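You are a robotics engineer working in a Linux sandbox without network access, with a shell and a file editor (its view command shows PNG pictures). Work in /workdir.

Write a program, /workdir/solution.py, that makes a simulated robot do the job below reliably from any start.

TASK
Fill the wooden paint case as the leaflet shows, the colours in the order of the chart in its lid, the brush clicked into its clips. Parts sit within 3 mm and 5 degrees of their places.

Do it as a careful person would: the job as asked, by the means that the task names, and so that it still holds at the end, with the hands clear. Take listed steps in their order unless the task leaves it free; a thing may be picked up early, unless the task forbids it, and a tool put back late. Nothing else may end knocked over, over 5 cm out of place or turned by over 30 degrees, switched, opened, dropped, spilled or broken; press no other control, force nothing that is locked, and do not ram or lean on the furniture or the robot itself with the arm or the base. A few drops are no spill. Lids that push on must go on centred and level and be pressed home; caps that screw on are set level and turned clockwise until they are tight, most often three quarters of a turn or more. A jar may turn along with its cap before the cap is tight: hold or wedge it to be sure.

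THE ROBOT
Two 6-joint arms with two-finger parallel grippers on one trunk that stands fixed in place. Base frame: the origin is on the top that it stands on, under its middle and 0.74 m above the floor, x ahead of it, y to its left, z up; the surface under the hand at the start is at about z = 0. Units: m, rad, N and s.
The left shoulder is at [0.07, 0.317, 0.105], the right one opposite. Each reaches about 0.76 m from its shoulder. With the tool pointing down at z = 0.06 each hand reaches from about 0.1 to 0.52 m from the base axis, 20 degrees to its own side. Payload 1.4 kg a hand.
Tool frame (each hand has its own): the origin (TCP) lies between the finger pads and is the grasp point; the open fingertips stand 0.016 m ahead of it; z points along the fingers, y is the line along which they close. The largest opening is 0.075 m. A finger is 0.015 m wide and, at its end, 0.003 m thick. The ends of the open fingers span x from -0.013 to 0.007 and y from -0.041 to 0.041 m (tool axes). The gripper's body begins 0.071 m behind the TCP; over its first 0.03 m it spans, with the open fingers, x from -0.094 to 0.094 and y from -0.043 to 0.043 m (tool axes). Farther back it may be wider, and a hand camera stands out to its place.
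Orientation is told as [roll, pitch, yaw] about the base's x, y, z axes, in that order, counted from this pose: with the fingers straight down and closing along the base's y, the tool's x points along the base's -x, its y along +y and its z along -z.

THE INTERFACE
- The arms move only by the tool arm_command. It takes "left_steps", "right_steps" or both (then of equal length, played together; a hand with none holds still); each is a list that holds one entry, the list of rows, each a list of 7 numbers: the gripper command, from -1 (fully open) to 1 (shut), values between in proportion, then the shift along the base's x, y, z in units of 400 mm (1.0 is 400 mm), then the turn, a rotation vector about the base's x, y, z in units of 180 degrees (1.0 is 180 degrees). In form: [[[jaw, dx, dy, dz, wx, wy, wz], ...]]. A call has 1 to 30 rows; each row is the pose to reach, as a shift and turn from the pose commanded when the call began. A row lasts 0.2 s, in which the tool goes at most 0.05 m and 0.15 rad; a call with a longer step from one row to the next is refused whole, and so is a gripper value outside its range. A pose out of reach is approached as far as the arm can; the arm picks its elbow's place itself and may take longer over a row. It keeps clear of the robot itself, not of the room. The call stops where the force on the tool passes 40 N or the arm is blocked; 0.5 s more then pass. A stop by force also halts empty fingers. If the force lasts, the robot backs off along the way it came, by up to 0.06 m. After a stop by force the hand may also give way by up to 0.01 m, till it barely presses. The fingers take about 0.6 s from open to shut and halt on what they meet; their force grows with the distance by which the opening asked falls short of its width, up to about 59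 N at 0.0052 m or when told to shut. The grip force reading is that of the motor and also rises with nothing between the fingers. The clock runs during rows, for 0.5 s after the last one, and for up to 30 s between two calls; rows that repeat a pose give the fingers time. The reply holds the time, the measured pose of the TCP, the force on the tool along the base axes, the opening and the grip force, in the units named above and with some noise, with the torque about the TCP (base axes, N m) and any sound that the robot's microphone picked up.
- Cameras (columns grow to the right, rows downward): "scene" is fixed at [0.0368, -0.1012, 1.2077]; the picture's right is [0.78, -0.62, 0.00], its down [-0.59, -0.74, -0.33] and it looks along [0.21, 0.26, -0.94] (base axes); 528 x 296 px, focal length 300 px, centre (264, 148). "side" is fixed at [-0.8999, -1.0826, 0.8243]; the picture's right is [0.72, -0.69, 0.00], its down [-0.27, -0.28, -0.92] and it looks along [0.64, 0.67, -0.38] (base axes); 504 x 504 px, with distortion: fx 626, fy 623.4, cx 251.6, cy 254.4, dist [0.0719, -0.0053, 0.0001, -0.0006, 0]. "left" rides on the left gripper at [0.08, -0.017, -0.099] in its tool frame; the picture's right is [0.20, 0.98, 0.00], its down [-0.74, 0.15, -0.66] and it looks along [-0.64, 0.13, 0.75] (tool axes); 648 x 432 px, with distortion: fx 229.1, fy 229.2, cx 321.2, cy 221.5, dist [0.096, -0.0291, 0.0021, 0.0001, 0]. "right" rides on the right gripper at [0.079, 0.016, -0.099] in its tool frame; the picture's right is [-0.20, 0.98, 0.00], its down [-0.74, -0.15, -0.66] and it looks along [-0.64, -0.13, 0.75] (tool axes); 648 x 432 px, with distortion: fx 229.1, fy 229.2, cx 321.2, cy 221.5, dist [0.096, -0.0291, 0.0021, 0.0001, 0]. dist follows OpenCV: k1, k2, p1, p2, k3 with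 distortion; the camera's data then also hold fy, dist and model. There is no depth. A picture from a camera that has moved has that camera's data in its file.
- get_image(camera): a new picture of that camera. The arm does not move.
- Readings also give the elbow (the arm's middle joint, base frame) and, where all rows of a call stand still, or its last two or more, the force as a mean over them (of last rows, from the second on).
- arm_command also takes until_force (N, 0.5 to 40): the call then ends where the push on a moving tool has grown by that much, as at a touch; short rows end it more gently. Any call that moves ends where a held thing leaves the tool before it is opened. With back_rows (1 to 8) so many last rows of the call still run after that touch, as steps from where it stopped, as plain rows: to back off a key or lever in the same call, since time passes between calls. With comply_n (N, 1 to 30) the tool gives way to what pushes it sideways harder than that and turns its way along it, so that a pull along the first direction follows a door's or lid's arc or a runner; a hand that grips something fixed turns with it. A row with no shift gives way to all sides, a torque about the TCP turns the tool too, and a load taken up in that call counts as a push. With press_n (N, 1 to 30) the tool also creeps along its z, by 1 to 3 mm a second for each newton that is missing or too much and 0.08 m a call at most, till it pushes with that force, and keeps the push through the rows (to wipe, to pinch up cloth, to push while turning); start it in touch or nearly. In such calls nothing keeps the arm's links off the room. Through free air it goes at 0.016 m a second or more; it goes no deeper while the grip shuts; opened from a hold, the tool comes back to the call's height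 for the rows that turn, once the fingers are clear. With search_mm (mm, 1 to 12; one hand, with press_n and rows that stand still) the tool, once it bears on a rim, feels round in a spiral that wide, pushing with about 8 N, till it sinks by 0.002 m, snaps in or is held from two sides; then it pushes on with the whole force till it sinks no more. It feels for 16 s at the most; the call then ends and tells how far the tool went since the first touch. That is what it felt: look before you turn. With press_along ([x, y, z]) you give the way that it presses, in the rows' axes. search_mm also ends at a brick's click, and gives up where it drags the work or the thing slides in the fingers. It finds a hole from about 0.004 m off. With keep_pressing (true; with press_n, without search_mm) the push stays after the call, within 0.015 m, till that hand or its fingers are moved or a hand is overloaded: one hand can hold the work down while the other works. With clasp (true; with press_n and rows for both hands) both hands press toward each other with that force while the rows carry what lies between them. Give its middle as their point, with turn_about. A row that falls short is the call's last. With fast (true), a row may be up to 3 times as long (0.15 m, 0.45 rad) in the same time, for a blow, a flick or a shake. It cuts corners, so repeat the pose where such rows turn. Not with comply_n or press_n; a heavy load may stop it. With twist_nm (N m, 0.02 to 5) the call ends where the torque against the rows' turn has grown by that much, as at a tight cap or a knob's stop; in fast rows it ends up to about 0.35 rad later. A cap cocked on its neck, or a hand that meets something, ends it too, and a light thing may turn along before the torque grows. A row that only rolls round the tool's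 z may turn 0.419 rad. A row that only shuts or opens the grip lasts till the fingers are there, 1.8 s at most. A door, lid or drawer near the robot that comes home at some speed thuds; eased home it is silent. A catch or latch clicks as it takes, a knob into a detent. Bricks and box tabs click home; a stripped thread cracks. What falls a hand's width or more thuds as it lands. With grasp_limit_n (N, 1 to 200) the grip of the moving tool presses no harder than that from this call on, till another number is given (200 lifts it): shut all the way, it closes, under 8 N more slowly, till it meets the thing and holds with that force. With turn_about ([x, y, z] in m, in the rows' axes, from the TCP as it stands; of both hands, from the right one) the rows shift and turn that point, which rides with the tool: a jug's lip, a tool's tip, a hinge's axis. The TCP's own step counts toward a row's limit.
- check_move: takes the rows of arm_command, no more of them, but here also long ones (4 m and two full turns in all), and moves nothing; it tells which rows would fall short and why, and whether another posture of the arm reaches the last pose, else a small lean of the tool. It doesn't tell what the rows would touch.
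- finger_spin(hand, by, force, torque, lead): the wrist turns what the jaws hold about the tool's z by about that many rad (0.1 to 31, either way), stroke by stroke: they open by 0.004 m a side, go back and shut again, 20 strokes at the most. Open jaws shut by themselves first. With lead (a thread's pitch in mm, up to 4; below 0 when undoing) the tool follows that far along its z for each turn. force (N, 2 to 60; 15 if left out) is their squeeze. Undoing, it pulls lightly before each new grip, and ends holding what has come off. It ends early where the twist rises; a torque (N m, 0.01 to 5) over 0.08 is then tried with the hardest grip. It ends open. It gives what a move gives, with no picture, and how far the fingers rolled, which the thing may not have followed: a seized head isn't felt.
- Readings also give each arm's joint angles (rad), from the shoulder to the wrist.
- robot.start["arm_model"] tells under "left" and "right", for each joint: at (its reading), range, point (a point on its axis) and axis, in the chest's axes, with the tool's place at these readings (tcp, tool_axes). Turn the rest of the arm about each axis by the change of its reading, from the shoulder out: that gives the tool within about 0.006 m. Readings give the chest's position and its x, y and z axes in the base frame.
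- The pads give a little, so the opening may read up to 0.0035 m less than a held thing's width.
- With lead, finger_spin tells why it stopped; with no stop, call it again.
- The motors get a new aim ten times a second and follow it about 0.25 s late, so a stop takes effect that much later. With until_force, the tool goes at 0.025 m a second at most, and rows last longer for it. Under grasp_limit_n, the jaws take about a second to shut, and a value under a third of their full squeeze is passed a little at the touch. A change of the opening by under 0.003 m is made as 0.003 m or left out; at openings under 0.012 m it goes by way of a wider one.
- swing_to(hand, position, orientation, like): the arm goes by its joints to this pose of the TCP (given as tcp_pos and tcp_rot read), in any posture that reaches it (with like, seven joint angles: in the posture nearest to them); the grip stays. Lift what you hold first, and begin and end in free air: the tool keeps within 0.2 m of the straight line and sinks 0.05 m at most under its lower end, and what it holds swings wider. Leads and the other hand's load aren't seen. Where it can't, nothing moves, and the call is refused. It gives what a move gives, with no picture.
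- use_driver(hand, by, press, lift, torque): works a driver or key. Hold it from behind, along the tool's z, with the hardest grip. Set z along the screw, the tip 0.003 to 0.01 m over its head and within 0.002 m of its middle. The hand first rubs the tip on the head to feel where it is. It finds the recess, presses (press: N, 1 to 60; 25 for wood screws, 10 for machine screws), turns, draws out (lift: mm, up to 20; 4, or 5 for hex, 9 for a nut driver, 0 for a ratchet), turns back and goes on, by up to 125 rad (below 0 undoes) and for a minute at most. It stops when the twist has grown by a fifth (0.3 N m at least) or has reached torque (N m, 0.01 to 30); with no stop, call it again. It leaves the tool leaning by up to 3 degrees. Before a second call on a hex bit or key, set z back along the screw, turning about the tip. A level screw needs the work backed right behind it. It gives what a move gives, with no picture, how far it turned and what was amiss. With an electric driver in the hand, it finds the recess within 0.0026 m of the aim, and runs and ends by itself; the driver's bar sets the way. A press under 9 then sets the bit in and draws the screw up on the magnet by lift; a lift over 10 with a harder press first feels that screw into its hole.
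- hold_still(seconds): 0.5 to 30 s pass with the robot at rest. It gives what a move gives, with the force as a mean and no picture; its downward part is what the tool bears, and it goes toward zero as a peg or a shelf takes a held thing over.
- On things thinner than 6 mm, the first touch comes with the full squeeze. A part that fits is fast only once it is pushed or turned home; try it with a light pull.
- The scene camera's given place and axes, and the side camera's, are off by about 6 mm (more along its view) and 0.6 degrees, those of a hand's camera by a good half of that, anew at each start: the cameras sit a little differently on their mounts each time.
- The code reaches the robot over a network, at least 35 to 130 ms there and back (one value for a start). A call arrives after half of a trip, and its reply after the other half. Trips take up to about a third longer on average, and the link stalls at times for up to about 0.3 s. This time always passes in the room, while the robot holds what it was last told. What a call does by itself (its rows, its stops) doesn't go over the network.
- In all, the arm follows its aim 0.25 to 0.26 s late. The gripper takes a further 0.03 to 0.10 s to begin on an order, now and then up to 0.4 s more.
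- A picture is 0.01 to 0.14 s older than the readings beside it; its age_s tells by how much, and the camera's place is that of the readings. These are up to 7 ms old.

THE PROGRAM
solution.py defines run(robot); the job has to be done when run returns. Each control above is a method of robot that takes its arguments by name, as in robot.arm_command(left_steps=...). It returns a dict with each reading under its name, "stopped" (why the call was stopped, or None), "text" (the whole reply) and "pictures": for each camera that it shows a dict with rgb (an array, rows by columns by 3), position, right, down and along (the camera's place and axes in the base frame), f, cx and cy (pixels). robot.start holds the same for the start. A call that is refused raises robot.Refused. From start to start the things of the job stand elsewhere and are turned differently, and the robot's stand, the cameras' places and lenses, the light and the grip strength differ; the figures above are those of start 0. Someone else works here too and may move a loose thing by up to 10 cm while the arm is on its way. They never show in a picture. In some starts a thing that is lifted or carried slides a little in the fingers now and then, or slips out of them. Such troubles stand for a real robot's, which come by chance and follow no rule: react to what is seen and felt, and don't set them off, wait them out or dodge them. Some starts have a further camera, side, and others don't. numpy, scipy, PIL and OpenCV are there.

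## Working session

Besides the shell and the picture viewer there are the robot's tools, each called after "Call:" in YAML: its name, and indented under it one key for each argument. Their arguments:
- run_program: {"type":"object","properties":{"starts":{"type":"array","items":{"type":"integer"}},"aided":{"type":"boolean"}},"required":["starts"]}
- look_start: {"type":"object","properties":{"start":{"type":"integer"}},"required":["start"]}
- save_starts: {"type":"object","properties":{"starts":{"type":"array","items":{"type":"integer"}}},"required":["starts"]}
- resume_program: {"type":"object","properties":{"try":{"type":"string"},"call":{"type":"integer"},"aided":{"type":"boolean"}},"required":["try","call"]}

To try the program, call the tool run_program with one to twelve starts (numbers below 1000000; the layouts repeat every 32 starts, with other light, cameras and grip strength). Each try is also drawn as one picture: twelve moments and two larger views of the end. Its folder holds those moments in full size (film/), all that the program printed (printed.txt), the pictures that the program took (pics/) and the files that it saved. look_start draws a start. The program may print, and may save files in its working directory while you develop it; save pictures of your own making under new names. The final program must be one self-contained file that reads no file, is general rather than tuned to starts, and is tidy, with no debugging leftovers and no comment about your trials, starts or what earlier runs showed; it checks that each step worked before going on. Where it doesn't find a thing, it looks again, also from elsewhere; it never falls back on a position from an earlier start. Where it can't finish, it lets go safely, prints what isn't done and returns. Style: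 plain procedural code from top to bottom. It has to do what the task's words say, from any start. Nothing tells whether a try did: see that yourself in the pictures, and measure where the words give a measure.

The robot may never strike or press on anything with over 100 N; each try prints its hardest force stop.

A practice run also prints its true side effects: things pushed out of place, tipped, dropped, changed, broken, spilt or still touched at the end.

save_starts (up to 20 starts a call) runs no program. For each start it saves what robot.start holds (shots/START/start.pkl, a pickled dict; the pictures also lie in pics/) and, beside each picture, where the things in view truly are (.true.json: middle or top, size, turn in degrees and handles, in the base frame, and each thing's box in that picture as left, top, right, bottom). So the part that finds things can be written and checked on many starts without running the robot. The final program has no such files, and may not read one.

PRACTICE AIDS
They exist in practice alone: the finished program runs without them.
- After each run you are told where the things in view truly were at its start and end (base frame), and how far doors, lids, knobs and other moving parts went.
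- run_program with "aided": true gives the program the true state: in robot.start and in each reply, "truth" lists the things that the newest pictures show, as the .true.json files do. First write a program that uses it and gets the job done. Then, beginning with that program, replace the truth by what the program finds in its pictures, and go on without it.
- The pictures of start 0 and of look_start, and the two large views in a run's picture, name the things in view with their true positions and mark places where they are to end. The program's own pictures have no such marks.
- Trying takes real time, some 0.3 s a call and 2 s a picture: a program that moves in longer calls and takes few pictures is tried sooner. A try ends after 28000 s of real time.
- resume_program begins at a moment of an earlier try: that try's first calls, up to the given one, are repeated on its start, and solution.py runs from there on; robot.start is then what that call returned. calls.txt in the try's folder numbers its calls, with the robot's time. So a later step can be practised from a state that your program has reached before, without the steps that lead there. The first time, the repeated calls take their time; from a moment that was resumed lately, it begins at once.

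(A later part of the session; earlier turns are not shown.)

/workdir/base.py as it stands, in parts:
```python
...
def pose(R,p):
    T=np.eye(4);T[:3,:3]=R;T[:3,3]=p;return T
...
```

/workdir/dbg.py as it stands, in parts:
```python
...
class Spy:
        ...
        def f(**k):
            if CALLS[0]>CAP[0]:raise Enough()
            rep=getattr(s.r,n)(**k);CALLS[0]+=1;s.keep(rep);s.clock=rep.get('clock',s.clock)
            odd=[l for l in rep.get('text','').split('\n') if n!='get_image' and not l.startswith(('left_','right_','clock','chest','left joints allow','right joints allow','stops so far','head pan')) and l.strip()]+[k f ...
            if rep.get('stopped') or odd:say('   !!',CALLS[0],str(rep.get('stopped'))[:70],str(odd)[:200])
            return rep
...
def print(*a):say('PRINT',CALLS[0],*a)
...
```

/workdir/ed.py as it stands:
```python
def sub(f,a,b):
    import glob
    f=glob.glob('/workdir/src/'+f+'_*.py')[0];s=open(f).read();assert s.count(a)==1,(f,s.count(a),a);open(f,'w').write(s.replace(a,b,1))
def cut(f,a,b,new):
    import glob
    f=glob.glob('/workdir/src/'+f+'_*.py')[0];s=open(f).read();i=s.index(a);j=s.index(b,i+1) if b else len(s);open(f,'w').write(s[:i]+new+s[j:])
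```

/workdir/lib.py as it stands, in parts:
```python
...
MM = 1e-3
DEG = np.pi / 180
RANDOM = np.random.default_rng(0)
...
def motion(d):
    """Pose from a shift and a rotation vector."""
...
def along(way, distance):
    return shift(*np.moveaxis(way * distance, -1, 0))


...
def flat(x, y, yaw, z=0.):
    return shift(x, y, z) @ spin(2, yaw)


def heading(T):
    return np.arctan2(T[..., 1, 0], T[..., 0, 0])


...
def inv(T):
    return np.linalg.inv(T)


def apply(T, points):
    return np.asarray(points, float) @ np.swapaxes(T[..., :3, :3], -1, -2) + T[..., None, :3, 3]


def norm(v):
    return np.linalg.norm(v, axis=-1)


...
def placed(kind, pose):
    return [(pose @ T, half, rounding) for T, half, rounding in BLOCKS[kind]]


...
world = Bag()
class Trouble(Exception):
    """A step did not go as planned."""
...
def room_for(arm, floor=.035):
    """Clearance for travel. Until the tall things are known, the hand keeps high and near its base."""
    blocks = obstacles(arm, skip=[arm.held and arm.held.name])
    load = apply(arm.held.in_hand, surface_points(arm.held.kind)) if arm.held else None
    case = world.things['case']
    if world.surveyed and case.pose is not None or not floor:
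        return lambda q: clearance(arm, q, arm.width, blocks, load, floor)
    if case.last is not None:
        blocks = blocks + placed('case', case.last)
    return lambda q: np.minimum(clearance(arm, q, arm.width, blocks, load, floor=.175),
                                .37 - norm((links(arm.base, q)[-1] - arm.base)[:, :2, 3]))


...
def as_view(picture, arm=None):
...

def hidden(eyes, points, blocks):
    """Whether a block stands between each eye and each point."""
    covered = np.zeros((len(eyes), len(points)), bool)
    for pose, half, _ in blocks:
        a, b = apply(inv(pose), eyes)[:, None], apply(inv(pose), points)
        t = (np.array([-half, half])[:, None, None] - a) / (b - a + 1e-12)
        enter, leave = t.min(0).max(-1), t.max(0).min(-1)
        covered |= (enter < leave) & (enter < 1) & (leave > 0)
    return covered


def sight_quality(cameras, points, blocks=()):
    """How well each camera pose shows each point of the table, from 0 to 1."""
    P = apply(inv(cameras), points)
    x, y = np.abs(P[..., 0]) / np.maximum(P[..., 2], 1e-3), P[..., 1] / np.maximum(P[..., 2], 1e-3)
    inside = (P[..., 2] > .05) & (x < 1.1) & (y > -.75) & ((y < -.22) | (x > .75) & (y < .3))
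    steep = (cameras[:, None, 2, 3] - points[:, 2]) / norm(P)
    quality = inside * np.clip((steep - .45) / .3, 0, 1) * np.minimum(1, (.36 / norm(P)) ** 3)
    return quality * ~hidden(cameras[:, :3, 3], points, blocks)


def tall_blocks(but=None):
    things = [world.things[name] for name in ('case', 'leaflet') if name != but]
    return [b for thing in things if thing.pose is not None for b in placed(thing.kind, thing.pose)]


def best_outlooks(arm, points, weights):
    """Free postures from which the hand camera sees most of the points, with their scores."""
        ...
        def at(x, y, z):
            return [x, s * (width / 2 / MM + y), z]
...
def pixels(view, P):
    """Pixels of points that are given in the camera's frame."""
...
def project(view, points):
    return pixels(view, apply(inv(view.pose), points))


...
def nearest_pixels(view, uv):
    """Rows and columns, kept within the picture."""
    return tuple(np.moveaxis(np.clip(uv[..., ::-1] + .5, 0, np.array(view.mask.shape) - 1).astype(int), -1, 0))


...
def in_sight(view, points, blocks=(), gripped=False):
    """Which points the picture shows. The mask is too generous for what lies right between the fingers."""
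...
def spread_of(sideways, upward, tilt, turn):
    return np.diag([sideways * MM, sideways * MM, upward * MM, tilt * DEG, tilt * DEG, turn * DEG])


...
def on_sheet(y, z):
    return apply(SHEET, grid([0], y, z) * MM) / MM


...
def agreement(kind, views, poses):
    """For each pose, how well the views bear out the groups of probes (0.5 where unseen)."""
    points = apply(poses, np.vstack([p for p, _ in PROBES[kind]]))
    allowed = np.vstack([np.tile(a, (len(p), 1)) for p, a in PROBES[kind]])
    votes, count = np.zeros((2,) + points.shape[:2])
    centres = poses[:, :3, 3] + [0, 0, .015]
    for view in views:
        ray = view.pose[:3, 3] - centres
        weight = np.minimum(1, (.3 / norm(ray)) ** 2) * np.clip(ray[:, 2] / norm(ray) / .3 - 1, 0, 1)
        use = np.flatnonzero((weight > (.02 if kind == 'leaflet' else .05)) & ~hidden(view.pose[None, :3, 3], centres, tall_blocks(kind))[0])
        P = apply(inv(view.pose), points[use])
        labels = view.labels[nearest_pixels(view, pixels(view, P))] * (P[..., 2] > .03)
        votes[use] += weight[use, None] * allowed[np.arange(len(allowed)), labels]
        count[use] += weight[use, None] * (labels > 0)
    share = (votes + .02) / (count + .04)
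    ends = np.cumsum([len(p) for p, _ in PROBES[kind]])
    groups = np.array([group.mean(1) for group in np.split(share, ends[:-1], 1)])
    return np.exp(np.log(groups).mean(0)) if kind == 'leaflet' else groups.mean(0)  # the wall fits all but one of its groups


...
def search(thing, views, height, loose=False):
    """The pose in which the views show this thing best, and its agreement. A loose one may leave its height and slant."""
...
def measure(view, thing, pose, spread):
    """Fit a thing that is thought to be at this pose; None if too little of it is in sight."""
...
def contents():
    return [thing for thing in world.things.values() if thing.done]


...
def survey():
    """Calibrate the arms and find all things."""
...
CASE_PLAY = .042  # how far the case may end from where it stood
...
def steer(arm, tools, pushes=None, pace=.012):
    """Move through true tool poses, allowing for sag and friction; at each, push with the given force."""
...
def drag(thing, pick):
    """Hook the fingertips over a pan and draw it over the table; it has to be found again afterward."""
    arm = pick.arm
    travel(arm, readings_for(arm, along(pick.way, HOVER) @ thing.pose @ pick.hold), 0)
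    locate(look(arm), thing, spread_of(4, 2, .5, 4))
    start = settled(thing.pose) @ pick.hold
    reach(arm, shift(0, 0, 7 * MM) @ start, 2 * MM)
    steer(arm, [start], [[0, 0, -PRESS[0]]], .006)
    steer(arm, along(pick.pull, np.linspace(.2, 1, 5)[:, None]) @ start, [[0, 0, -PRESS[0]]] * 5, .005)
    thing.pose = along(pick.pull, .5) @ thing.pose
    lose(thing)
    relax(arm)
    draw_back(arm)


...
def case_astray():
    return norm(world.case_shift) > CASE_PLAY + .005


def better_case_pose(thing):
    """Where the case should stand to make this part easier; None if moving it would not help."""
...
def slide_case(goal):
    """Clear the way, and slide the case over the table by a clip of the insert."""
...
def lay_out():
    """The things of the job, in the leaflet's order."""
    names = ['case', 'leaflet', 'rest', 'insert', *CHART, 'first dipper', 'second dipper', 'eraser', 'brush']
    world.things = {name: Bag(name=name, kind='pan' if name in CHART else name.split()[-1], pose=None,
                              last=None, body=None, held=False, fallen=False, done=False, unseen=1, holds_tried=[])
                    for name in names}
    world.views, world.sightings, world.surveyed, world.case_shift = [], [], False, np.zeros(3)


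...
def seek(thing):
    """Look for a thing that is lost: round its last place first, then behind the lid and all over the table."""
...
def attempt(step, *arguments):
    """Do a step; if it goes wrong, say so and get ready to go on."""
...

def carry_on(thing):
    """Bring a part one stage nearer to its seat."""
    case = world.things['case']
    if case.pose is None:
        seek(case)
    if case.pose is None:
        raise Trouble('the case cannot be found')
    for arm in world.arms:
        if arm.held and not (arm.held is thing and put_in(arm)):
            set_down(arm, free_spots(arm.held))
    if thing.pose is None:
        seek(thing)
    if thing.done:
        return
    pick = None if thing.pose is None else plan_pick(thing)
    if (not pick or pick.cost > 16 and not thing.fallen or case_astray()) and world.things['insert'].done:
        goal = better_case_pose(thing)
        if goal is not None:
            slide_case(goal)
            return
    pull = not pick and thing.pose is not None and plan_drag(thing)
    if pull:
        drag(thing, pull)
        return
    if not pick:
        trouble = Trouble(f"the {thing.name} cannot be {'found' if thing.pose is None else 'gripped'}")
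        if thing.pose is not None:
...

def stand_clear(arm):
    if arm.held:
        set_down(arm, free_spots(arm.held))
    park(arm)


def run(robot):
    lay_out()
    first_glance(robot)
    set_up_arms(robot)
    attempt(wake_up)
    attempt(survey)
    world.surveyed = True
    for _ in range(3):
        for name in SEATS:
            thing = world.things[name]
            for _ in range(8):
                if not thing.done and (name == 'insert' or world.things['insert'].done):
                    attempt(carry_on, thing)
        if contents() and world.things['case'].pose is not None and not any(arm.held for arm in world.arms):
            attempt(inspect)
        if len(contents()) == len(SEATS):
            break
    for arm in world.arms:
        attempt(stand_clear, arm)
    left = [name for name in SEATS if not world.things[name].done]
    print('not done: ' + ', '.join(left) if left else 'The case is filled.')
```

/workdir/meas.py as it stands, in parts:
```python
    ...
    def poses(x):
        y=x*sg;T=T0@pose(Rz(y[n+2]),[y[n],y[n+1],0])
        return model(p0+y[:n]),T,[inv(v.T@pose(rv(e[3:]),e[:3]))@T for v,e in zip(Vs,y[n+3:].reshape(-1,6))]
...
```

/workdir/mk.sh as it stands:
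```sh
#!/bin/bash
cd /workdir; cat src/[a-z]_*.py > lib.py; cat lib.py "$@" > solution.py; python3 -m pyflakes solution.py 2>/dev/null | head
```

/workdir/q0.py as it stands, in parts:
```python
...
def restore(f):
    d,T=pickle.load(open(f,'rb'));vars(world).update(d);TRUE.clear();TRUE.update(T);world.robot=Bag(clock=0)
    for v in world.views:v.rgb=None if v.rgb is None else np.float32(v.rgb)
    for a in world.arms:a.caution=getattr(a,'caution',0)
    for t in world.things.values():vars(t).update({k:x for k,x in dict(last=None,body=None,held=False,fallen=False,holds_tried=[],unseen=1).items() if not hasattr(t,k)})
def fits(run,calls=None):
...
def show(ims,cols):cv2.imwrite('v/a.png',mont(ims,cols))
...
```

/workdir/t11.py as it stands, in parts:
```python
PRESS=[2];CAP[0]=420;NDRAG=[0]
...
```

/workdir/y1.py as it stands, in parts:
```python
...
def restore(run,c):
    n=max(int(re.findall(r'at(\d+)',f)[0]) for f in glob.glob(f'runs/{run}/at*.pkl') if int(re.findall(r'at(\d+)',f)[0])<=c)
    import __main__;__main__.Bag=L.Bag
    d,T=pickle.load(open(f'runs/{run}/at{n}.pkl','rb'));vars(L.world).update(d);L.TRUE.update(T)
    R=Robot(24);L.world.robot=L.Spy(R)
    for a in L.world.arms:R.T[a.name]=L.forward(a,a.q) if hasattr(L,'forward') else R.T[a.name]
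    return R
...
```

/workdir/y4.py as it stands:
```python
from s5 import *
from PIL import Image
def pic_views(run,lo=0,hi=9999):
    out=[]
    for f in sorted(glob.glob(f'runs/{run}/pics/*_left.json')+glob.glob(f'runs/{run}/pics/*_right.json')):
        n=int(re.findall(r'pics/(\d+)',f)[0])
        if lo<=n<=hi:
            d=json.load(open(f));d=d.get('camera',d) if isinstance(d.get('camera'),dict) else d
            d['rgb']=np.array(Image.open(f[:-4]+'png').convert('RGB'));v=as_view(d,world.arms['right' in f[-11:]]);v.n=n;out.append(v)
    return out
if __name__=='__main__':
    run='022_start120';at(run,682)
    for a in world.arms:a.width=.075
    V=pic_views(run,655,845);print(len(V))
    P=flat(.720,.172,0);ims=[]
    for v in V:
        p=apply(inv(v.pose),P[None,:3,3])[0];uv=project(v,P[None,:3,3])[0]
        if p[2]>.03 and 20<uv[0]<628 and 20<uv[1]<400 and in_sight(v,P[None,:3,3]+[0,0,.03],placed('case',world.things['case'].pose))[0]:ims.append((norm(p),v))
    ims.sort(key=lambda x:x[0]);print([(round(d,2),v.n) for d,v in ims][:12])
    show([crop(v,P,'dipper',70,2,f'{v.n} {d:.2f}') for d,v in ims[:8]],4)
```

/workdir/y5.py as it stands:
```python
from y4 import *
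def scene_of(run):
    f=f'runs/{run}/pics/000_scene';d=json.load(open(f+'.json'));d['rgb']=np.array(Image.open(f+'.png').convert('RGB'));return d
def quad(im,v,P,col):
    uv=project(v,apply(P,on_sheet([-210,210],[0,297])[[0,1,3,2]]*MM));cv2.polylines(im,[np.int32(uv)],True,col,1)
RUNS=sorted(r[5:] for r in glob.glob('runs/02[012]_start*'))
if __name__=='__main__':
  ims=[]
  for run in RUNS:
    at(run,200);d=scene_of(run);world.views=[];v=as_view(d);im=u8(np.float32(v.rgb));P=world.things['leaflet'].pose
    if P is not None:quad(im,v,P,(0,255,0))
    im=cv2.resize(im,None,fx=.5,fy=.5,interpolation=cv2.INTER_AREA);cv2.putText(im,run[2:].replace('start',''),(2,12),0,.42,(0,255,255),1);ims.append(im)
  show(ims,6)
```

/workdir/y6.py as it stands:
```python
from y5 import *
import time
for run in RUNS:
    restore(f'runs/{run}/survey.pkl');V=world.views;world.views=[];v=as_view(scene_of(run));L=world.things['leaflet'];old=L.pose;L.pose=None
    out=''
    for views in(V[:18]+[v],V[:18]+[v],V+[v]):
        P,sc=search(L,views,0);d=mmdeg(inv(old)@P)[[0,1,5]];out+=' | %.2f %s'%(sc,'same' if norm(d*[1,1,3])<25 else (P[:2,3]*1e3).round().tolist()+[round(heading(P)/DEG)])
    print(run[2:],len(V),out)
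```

```bash
cd /workdir && cat > y13.py <<'EOF'
from y4 import *
for run,c,lo,hi in(('023_start152',229,229,404),('023_start216',233,233,287)):
    at(run,c);print(run,world.things['leaflet'].pose[:2,3]*1e3,heading(world.things['leaflet'].pose)/DEG)
    for a in world.arms:a.width=.075
    V=pic_views(run,lo,hi);P=flat(.720,.172,0);t=world.things['second dipper']
    Q=sight_quality(np.array([v.pose for v in V]),P[None,:3,3]+[0,0,.01],tall_blocks())[:,0];ims=[]
    for v,q in zip(V,Q):
        p=apply(inv(v.pose),P[None,:3,3])[0];uv=project(v,P[None,:3,3])[0]
        if p[2]>.03 and 20<uv[0]<628 and 20<uv[1]<400 and in_sight(v,P[None,:3,3]+[0,0,.03],placed('case',world.things['case'].pose))[0]:
            v.pans=[];PP=P@motion(RANDOM.normal(size=(400,6))*[.008,.008,0,0,0,0]);A=agreement('dipper',[v],PP);f=measure(v,t,PP[A.argmax()],spread_of(4,1.5,.5,4))
            print('  ',v.n,v.arm.name,'d %.2f q %.2f colour %.2f'%(norm(p),q,A.max()),f and (round(f.support,2),round(f.share,2)),'search',[(P_[:2,3]*1e3,round(s,2)) for P_,s in[search(t,[v],0)]])
    q=RANDOM.uniform([-1.8,-.6,.6,.3,-.7,-1.95],[1.8,1.2,2.4,1.48,.7,1.95],(10,6))
    print('  n',len(V),'best possible',[[round(o[0],2) for o in best_outlooks(a,P[None,:3,3]+[0,0,.01],np.ones(1))] for a in world.arms])
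EOF
python3 y13.py
```

```text
023_start152 [791.5 273.5] -37.622650952612524
   245 left d 0.69 q 0.00 colour 0.50 (0.39, 0.69) search [(array([187.1,   1. ]), 0.86)]
   247 left d 0.55 q 0.00 colour 0.79 (0.51, 0.77) search [(array([607.4, 151.4]), 0.9)]
   298 left d 0.42 q 0.00 colour 0.97 (0.94, 0.77) search [(array([162.2,  81.3]), 0.81)]
   323 left d 0.39 q 0.00 colour 0.97 (0.54, 0.75) search [(array([736.9, 261.8]), 0.74)]
   333 right d 0.69 q 0.00 colour 0.51 (0.69, 0.81) search [(array([ 109.3, -370.4]), 0.75)]
   384 left d 0.50 q 0.00 colour 0.84 (0.83, 0.75) search [(array([155.7,  70.3]), 0.85)]
   397 left d 0.47 q 0.00 colour 0.84 (0.53, 0.77) search [(array([694.7, 265.2]), 0.73)]
  n 50 best possible [[0.0, 0.0, 0.0], [0.0, 0.0, 0.0]]
023_start216 [1013.4  483.6] -66.57054272122664
   279 right d 0.56 q 0.00 colour 0.79 (0.91, 1.0) search [(array([ 251.2, -193.6]), 0.82)]
  n 16 best possible [[0.96, 0.61, 0.55], [0.67, 0.61, 0.5]]
```

```bash
cd /workdir && cat > y8.py <<'EOF'
from y5 import *
np.set_printoptions(precision=2)
ims=[]
for run in ['023_start152','023_start184','023_start216','022_start88']:
    restore(f'runs/{run}/survey.pkl');V=world.views;world.views=[];v=as_view(scene_of(run));L=world.things['leaflet'];old=L.pose;L.pose=None
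    T=flat(.875,.38,-44*DEG)
    for n in(18,22,28):
        P=T@motion(RANDOM.normal(size=(1500,6))*[.02,.02,0,0,0,.04]);A=agreement('leaflet',V[:n]+[v],P);k=A.argmax()
        print(run,n,'true',P[k,:2,3],A[k].round(2),'old',old[:2,3],agreement('leaflet',V[:n]+[v],old[None]),'search',[(P_[:2,3],round(s,2)) for P_,s in[search(L,V[:n]+[v],0)]])
    c=apply(T,on_sheet([0],[40])*MM)
    def good(v):
        p=apply(inv(v.pose),c)[0];uv=project(v,c)[0];return (p[2]>.05 and 40<uv[0]<610 and 10<uv[1]<300 and v.mask[int(uv[1]),int(uv[0])]>0 and not hidden(v.pose[None,:3,3],c,placed('case',world.things['case'].pose))[0,0])/norm(p)
    for w in sorted(V,key=lambda v:-good(v))[:2]+[v]:
        im=np.uint8(np.array([[0,0,0],[160,120,90],[255,255,255],[40,80,140],[200,100,255],[0,160,0],[90,90,90]])[w.labels]);quad(im,w,T,(0,255,0));quad(im,w,old,(0,0,255));ims.append(cv2.resize(im[:296,:528+120*(w is not v)],None,fx=.6,fy=.6,interpolation=cv2.INTER_AREA))
show(ims,3)
EOF
python3 y8.py
```

```text
023_start152 18 true [0.86 0.39] 0.6 old [0.79 0.27] [0.61] search [(array([0.78, 0.28]), 0.65)]
023_start152 22 true [0.86 0.37] 0.61 old [0.79 0.27] [0.67] search [(array([0.79, 0.27]), 0.68)]
023_start152 28 true [0.86 0.37] 0.61 old [0.79 0.27] [0.67] search [(array([0.79, 0.28]), 0.69)]
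023_start184 18 true [0.88 0.38] 0.61 old [0.81 0.21] [0.65] search [(array([0.78, 0.23]), 0.71)]
023_start184 22 true [0.87 0.37] 0.54 old [0.81 0.21] [0.72] search [(array([0.81, 0.21]), 0.73)]
023_start184 28 true [0.89 0.38] 0.55 old [0.81 0.21] [0.73] search [(array([0.81, 0.21]), 0.74)]
023_start216 18 true [0.86 0.37] 0.65 old [1.01 0.48] [0.66] search [(array([0.79, 0.21]), 0.68)]
023_start216 22 true [0.86 0.37] 0.61 old [1.01 0.48] [0.67] search [(array([0.78, 0.24]), 0.67)]
023_start216 28 true [0.85 0.36] 0.59 old [1.01 0.48] [0.66] search [(array([1.04, 0.5 ]), 0.66)]
022_start88 18 true [0.85 0.36] 0.6 old [0.78 0.17] [0.68] search [(array([0.79, 0.21]), 0.69)]
022_start88 22 true [0.89 0.38] 0.62 old [0.78 0.17] [0.67] search [(array([0.79, 0.21]), 0.69)]
022_start88 28 true [0.84 0.38] 0.61 old [0.78 0.17] [0.67] search [(array([0.79, 0.21]), 0.68)]
```

View /workdir/v/a.png

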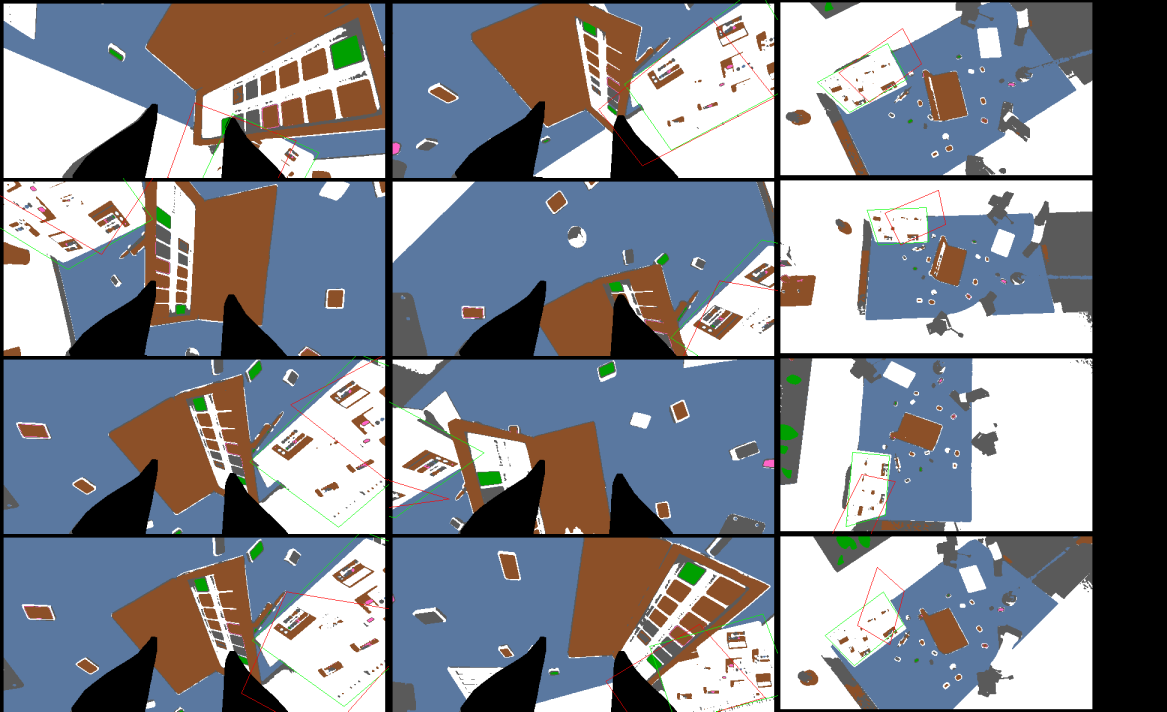

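```bash
cd /workdir && cat > e7.py <<'EOF'
from ed import *
cut('g',"""    centres = poses[:, :3, 3] + [0, 0, .015]
    for view in views:""","""    share = (votes + .02)""","""    centres = poses[:, None, :3, 3] + [0, 0, .015]
    spots, least = (points, .02) if kind == 'leaflet' else (centres, .05)
    for view in views:
        ray = view.pose[:3, 3] - centres
        weight = np.minimum(1, (.3 / norm(ray)) ** 2) * np.clip(ray[..., 2] / norm(ray) / .3 - 1, 0, 1)
        use = np.flatnonzero(weight > least)
        P = apply(inv(view.pose), points[use])
        covered = hidden(view.pose[None, :3, 3], spots[use].reshape(-1, 3), tall_blocks(kind)).reshape(spots[use].shape[:2])
        labels = view.labels[nearest_pixels(view, pixels(view, P))] * (P[..., 2] > .03) * ~covered
        votes[use] += weight[use] * allowed[np.arange(len(allowed)), labels]
        count[use] += weight[use] * (labels > 0)
""")
cut('e',"def hidden(eyes, points, blocks):","def sight_quality",'''def hidden(eyes, points, blocks):
    """Whether a block stands between each eye and each point."""
    covered = np.zeros((len(eyes), len(points)), bool)
    for pose, half, _ in blocks:
        a, b = apply(inv(pose), eyes)[:, None], apply(inv(pose), points)
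        t = (np.array([-half, half])[:, None, None] - a) / (b - a + 1e-12)
        enter, leave = t.min(0).max(-1), t.max(0).min(-1)
        covered |= (enter < leave) & (enter < 1) & (leave > 0)
    return covered


''')
EOF
python3 e7.py && ./mk.sh && sed -i 's/for n in(18,22,28)/for n in(18,28)/' y8.py && time python3 y8.py
```

```text
023_start152 18 true [0.86 0.39] 0.71 old [0.79 0.27] [0.65] search [(array([0.85, 0.38]), 0.73)]
023_start152 28 true [0.88 0.39] 0.79 old [0.79 0.27] [0.67] search [(array([0.88, 0.39]), 0.8)]
023_start184 18 true [0.88 0.38] 0.82 old [0.81 0.21] [0.73] search [(array([0.88, 0.38]), 0.84)]
023_start184 28 true [0.88 0.38] 0.81 old [0.81 0.21] [0.74] search [(array([0.88, 0.38]), 0.84)]
023_start216 18 true [0.86 0.37] 0.79 old [1.01 0.48] [0.66] search [(array([0.85, 0.37]), 0.8)]
023_start216 28 true [0.86 0.36] 0.76 old [1.01 0.48] [0.67] search [(array([0.85, 0.37]), 0.78)]
022_start88 18 true [0.88 0.38] 0.77 old [0.78 0.17] [0.7] search [(array([0.87, 0.35]), 0.76)]
022_start88 28 true [0.88 0.38] 0.77 old [0.78 0.17] [0.69] search [(array([0.86, 0.39]), 0.79)]
real	1m4.674s
user	1m43.701s
sys	0m0.935s
```

```bash
cd /workdir && cat > e7.py <<'EOF'
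from ed import *
sub('j',"steer(arm, [start], [[0, 0, -PRESS[0]]], .006)","steer(arm, [start], [[0, 0, -2]], .006)")
sub('j',"[[0, 0, -PRESS[0]]] * 5","[[0, 0, -2]] * 5")
sub('z',"unseen=1, holds_tried=[])","unseen=1, holds_tried=[], slides=0)")
sub('z',"""    if (not pick or pick.cost > 16 and not thing.fallen or case_astray()) and world.things['insert'].done:
        goal = better_case_pose(thing)
        if goal is not None:
""","""    awkward = not pick or pick.cost > 16 and not thing.fallen and not thing.slides
    if (awkward or case_astray() and thing.slides < 3) and world.things['insert'].done:
        goal = better_case_pose(thing)
        if goal is not None:
            thing.slides += 1
""")
sub('z',"""def stand_clear(arm):""","""def return_case():
    \"\"\"Slide the case back to within its play of where it stood.\"\"\"
    case = find_case()
    slide_case(along(world.case_shift, CASE_PLAY / norm(world.case_shift) * .8 - 1) @ case.pose)


def stand_clear(arm):""")
sub('z',"""    case = world.things['case']
    if case.pose is None:
        seek(case)
    if case.pose is None:
        raise Trouble('the case cannot be found')
    for arm in world.arms:
        if arm.held and not""","""    find_case()
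    for arm in world.arms:
        if arm.held and not""")
sub('z',"""def carry_on(thing):""","""def find_case():
    case = world.things['case']
    if case.pose is None:
        seek(case)
    if case.pose is None:
        raise Trouble('the case cannot be found')
    return case


def carry_on(thing):""")
sub('z',"""        if contents() and world.things['case'].pose is not None and""","""        if case_astray() and not any(arm.held for arm in world.arms):
            attempt(return_case)
        if contents() and world.things['case'].pose is not None and""")
EOF
python3 e7.py && ./mk.sh && sed -i "s/holds_tried=\[\],unseen=1)/holds_tried=[],unseen=1,slides=0)/" q0.py; sed -i 's/for views in(V\[:18\]+\[v\],V\[:18\]+\[v\],V+\[v\])/for views in(V[:18]+[v],)/' y6.py; (OMP_NUM_THREADS=1 python3 y6.py > y6.out 2>&1 &); grep -nE "PRINT|DROP|SLIDE|slid |LOST|DOWN|CLICK|FALLEN|^brush|^eraser|seat insert|NO WAY" runs/022_start71/log.txt | sed -E 's/in case frame.*//' | cut -c1-140 | head -70
```

```text
17:   c82 seat insert True n1  0.99/0.81 [-0.0 -0.0 -0.2 0.3 0.0] 0.99/0.81 [-0.0 -0.0 -0.2 0.3 0.0] TRUE [0.3 0.0 1.0]
52:   c148 DOWN red False true [0.276, -0.175, 0.008] tilt 0 
142:   LOST gold (0.01, 1.0)
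144:PRINT 294 the gold has been moved
149:PRINT 301 the left arm fell short
207:PRINT 427 the grey is not between the fingers
226:SLIDE 459 [0.0 -42.0 0.3 -0.0 0.0 0.0] []
230:   slid [-0.7 6.1 -0.4 -0.2 -0.1 3.2]
252:PRINT 526 no free way for the right arm
301:eraser call 612 ('right', 0.7, 'w', 14, 'lean', 0, '', '') 0.3s
305:DROP eraser 624 [231.4 44.7 38.9]
306:PRINT 625 dropped on purpose
307:   LOST eraser (0.95, 0.76)
314:eraser call 632 ('left', 1.2, 'w', 14, 'lean', -1, '', '') 0.3s
317:PRINT 642 the eraser is out of sight
318:eraser call 643 ('left', 1.2, 'w', 14, 'lean', 14, '', '') 0.3s
321:PRINT 647 the eraser is out of sight
322:eraser call 648 ('right', 2.2, 'w', 14, 'lean', -30, '', '') 0.3s
362:   NO WAY IN
365:   LOST eraser (0.16, 1.0)
366:   c739 DOWN eraser False 
367:eraser call 739 ('right', 2.6, 'w', 14, 'lean', 8, '', '') 0.3s
381:eraser call 760 ('left', 3.3, 'w', 14, 'lean', 13, '', '') 0.3s
397:brush call 798 ('left', 0.7, 'w', 8, 'lean', 0, '', '') 0.9s
401:DROP brush 811 [284.1 194.5 76.8]
402:PRINT 812 dropped on purpose
403:   LOST brush (1.0, 0.42)
412:PRINT 833 the brush cannot be found
421:PRINT 857 the brush cannot be found
430:PRINT 880 the brush cannot be found
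439:PRINT 906 the brush cannot be found
448:PRINT 930 the brush cannot be found
457:PRINT 950 the brush cannot be found
466:PRINT 972 the brush cannot be found
525:PRINT 1032 the brush cannot be found
534:PRINT 1056 the brush cannot be found
543:PRINT 1079 the brush cannot be found
552:PRINT 1103 the brush cannot be found
561:PRINT 1122 the brush cannot be found
570:PRINT 1142 the brush cannot be found
576:brush call 1163 ('left', 20.8, 'w', 8, 'lean', 1, '', 'via spot') 22.5s
578:SLIDE 1163 [3.0 124.4 0.8 0.0 -0.0 0.0] []
582:   slid [0.9 -6.3 1.0 0.6 -0.2 -2.8]
583:brush call 1194 ('left', 0.2, 'w', 8, 'lean', -7, '', '') 1.7s
586:   LOST brush (0.31, 0.59)
587:PRINT 1196 the brush is not where it was
637:SLIDE 1245 [46.7 -80.8 0.0 0.0 0.0 0.0] []
641:   slid [-2.1 7.5 0.7 -0.0 -0.4 3.3]
644:brush call 1286 ('left', 51.6, 'w', 8, 'lean', -16, '', 'via spot') 21.6s
647:   LOST brush None
648:PRINT 1289 the brush is not where it was
657:PRINT 1310 the brush cannot be found
661:brush call 1326 ('left', 33.8, 'w', 8, 'lean', -31, '', 'via spot') 23.9s
668:   c1351 DOWN brush False 
669:brush call 1351 ('right', 6.0, 'w', 8, 'lean', -8, '', '') 0.9s
```

```bash
cd /workdir && for f in runs/019_*/log.txt runs/02[0-3]_*/log.txt; do awk -v f=${f:5:12} '/ call [0-9]+ \(/{cur=$1" "$2; c0=$0; sub(/.* call /,"",c0); split(c0,a," "); start=a[1]} /PRINT.*(held thing left|slipped out)/{printf "%s %s +%d %s|", f, cur, $2-start, ($0~/left the tool/?"stop":"empty"); getline; getline l2; print ""}' $f; done; echo runs: $(ls -d runs/019_* runs/02[0-3]_* | wc -l); for f in runs/019_*/log.txt runs/02[0-3]_*/log.txt; do grep -E "has been moved|not where it was" $f | sed -E "s/PRINT [0-9]+ the //" | sed "s/^/${f:5:12} /"; done | awk '{print}' | cut -c1-60 | head -50 | paste - - - ; cat y6.out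 | grep -vE "0\.(8[0-9]|9[0-9]) same"
```

```text
019_start9/l first dipper +8 stop|
020_start42/ red call +10 stop|
020_start44/ black call +13 stop|
020_start47/ first dipper +10 stop|
020_start47/ first dipper +9 stop|
020_start47/ second dipper +11 stop|
020_start47/ second dipper +11 stop|
020_start48/ first dipper +9 stop|
020_start55/ second dipper +10 stop|
021_start45/ insert call +11 stop|
021_start45/ eraser call +12 stop|
021_start54/ eraser call +9 stop|
021_start63/ gold call +11 stop|
021_start63/ second dipper +10 stop|
022_start64/ insert call +12 stop|
022_start67/ insert call +13 stop|
023_start152 black call +9 stop|
runs: 51
022_start120 second dipper is not where it was		sed: -e expression #1, char 16: unknown option to 's'
sed: -e expression #1, char 16: unknown option to 's'
sed: -e expression #1, char 18: unknown option to 's'
sed: -e expression #1, char 18: unknown option to 's'
sed: -e expression #1, char 16: unknown option to 's'
sed: -e expression #1, char 18: unknown option to 's'
sed: -e expression #1, char 16: unknown option to 's'
sed: -e expression #1, char 16: unknown option to 's'
sed: -e expression #1, char 16: unknown option to 's'
sed: -e expression #1, char 16: unknown option to 's'
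sed: -e expression #1, char 16: unknown option to 's'
sed: -e expression #1, char 16: unknown option to 's'
sed: -e expression #1, char 18: unknown option to 's'
sed: -e expression #1, char 18: unknown option to 's'
sed: -e expression #1, char 18: unknown option to 's'
sed: -e expression #1, char 18: unknown option to 's'
sed: -e expression #1, char 18: unknown option to 's'
sed: -e expression #1, char 18: unknown option to 's'
sed: -e expression #1, char 18: unknown option to 's'
sed: -e expression #1, char 18: unknown option to 's'
sed: -e expression #1, char 18: unknown option to 's'
sed: -e expression #1, char 18: unknown option to 's'
sed: -e expression #1, char 18: unknown option to 's'
sed: -e expression #1, char 18: unknown option to 's'
sed: -e expression #1, char 18: unknown option to 's'
sed: -e expression #1, char 18: unknown option to 's'
sed: -e expression #1, char 18: unknown option to 's'
sed: -e expression #1, char 18: unknown option to 's'
sed: -e expression #1, char 18: unknown option to 's'
sed: -e expression #1, char 18: unknown option to 's'
sed: -e expression #1, char 18: unknown option to 's'
sed: -e expression #1, char 18: unknown option to 's'
sed: -e expression #1, char 18: unknown option to 's'
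sed: -e expression #1, char 18: unknown option to 's'
sed: -e expression #1, char 18: unknown option to 's'
sed: -e expression #1, char 18: unknown option to 's'
sed: -e expression #1, char 18: unknown option to 's'
sed: -e expression #1, char 18: unknown option to 's'
sed: -e expression #1, char 18: unknown option to 's'
sed: -e expression #1, char 18: unknown option to 's'
sed: -e expression #1, char 18: unknown option to 's'
sed: -e expression #1, char 18: unknown option to 's'
sed: -e expression #1, char 18: unknown option to 's'
sed: -e expression #1, char 18: unknown option to 's'
sed: -e expression #1, char 18: unknown option to 's'
sed: -e expression #1, char 18: unknown option to 's'
sed: -e expression #1, char 18: unknown option to 's'
```

```bash
cd /workdir; grep -nE "grey" runs/022_start65/log.txt | sed -E 's/true \[.*tilt/tilt/' | cut -c1-175 | tail -14; for s in 67 70; do echo == $s; sed -n '/^brush call/,$p' runs/022_start$s/log.txt | grep -E "PRINT|DROP|SLIDE|LOST|DOWN|CLICK|^brush|NO WAY|loc brush" | cut -c1-110 | awk '{k=$1$4$5$6$7; if(k!=p)print; p=k}' | head -26; done; cat y6.out | grep -vE "0\.(8[0-9]|9[0-9]) same"; wc -l y6.out
```

```text
1:PLAN {'grey': 'seat', 'brush': 'table'}
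203:grey call 375 ('left', 1.1, 'w', 36, 'lean', 0, '', '') 0.2s
204:   c378 loc grey (0.98, 1.0) [-0.7 0.1 0.6 0.2 -0.6 -0.1] 
205:   c381 loc grey (0.93, 1.0) [0.3 -0.4 0.1 -0.0 -0.5 -0.1] 
207:DROP grey 387 [395.2 168.2 48.2]
209:   LOST grey (0.68, 1.0)
210:   SEEK grey 389
214:   c396 seat grey True n3  0.81/0.75 [0.3 0.2 0.6 -0.0 -0.6] 1.00/0.75 [-0.1 1.4 5.2 9.8 -1.4] TRUE [-60.7 74.0 1.5]
363:   c638 seat grey True n1  0.95/0.77 [1.0 -0.0 0.4 1.9 0.4] 0.96/0.77 [1.0 1.4 0.9 7.2 -0.3] TRUE [-60.7 74.0 1.5]
== 67
brush call 798 ('left', 1.1, 'w', 8, 'lean', -16, '', '') 0.7s
   c802 loc brush (0.94, 0.65) [0.6 -0.5 -1.1 0.0 -0.1 -0.0] 
   c804 loc brush (0.92, 0.62) [-0.1 -0.4 -0.0 0.0 -0.0 0.1] 
DROP brush 810 [396.8 275.5 49.8]
PRINT 811 dropped on purpose
   LOST brush (0.94, 0.36)
brush call 819 ('left', 36.2, 'w', 8, 'lean', 0, '', 'via spot') 15.7s
   c821 loc brush (1.0, 0.38) [-0.8 -7.6 2.0 -0.0 0.0 -0.9] 
   c823 loc brush (0.85, 0.3) [0.1 -1.9 -0.1 0.0 0.2 2.0] 
PRINT 830 the brush is not between the fingers
brush call 832 None 8.6s
PRINT 832 the brush cannot be gripped
brush call 834 None 8.6s
PRINT 834 the brush cannot be gripped
brush call 836 None 8.2s
PRINT 836 the brush cannot be gripped
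brush call 837 None 8.0s
PRINT 837 the brush cannot be gripped
brush call 838 None 8.6s
PRINT 838 the brush cannot be gripped
brush call 839 None 8.6s
PRINT 839 the brush cannot be gripped
brush call 847 None 9.2s
PRINT 847 the brush cannot be gripped
brush call 848 None 8.6s
PRINT 848 the brush cannot be gripped
== 70
brush call 702 ('left', 0.8, 'w', 8, 'lean', -8, '', '') 1.2s
   c707 loc brush (0.97, 0.67) [1.9 -1.9 0.2 -0.0 0.1 1.2] 
   c709 loc brush (0.92, 0.68) [0.0 -0.1 0.6 -0.0 -0.0 0.1] 
DROP brush 715 [307.0 -111.6 80.2]
PRINT 716 dropped on purpose
   LOST brush (0.96, 0.42)
brush call 723 ('left', 26.1, 'w', 8, 'lean', -6, '', 'via spot') 18.9s
SLIDE 723 [-42.0 72.7 0.2 0.0 0.0 -0.0] []
brush call 751 ('left', 0.2, 'w', 8, 'lean', -6, '', '') 1.2s
SLIDE 751 [21.1 -37.1 0.3 0.0 0.0 -0.0] []
brush call 771 ('left', 0.2, 'w', 8, 'lean', -6, '', '') 1.2s
   c775 loc brush (0.14, 0.59) FAILED 
   LOST brush (0.14, 0.59)
PRINT 775 the brush is not where it was
PRINT 792 the brush cannot be found
brush call 829 ('right', 44.6, 'w', 8, 'lean', 0, '', 'via spot') 23.2s
SLIDE 829 [-19.7 36.2 0.0 -0.0 0.0 -0.0] []
brush call 846 ('right', 5.6, 'w', 8, 'lean', 0, '', '') 0.8s
   c848 loc brush (0.34, 0.45) FAILED 
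   LOST brush (0.34, 0.45)
PRINT 848 the brush is not where it was
brush call 889 ('left', 28.8, 'w', 8, 'lean', -33, '', 'via spot') 20.9s
SLIDE 889 [23.2 -108.7 -1.0 -0.0 0.0 -0.0] []
brush call 918 ('left', 81.6, 'w', 8, 'lean', -40, '', 'via spot') 17.4s
   c922 loc brush None FAILED 
   LOST brush None
0 y6.out
```

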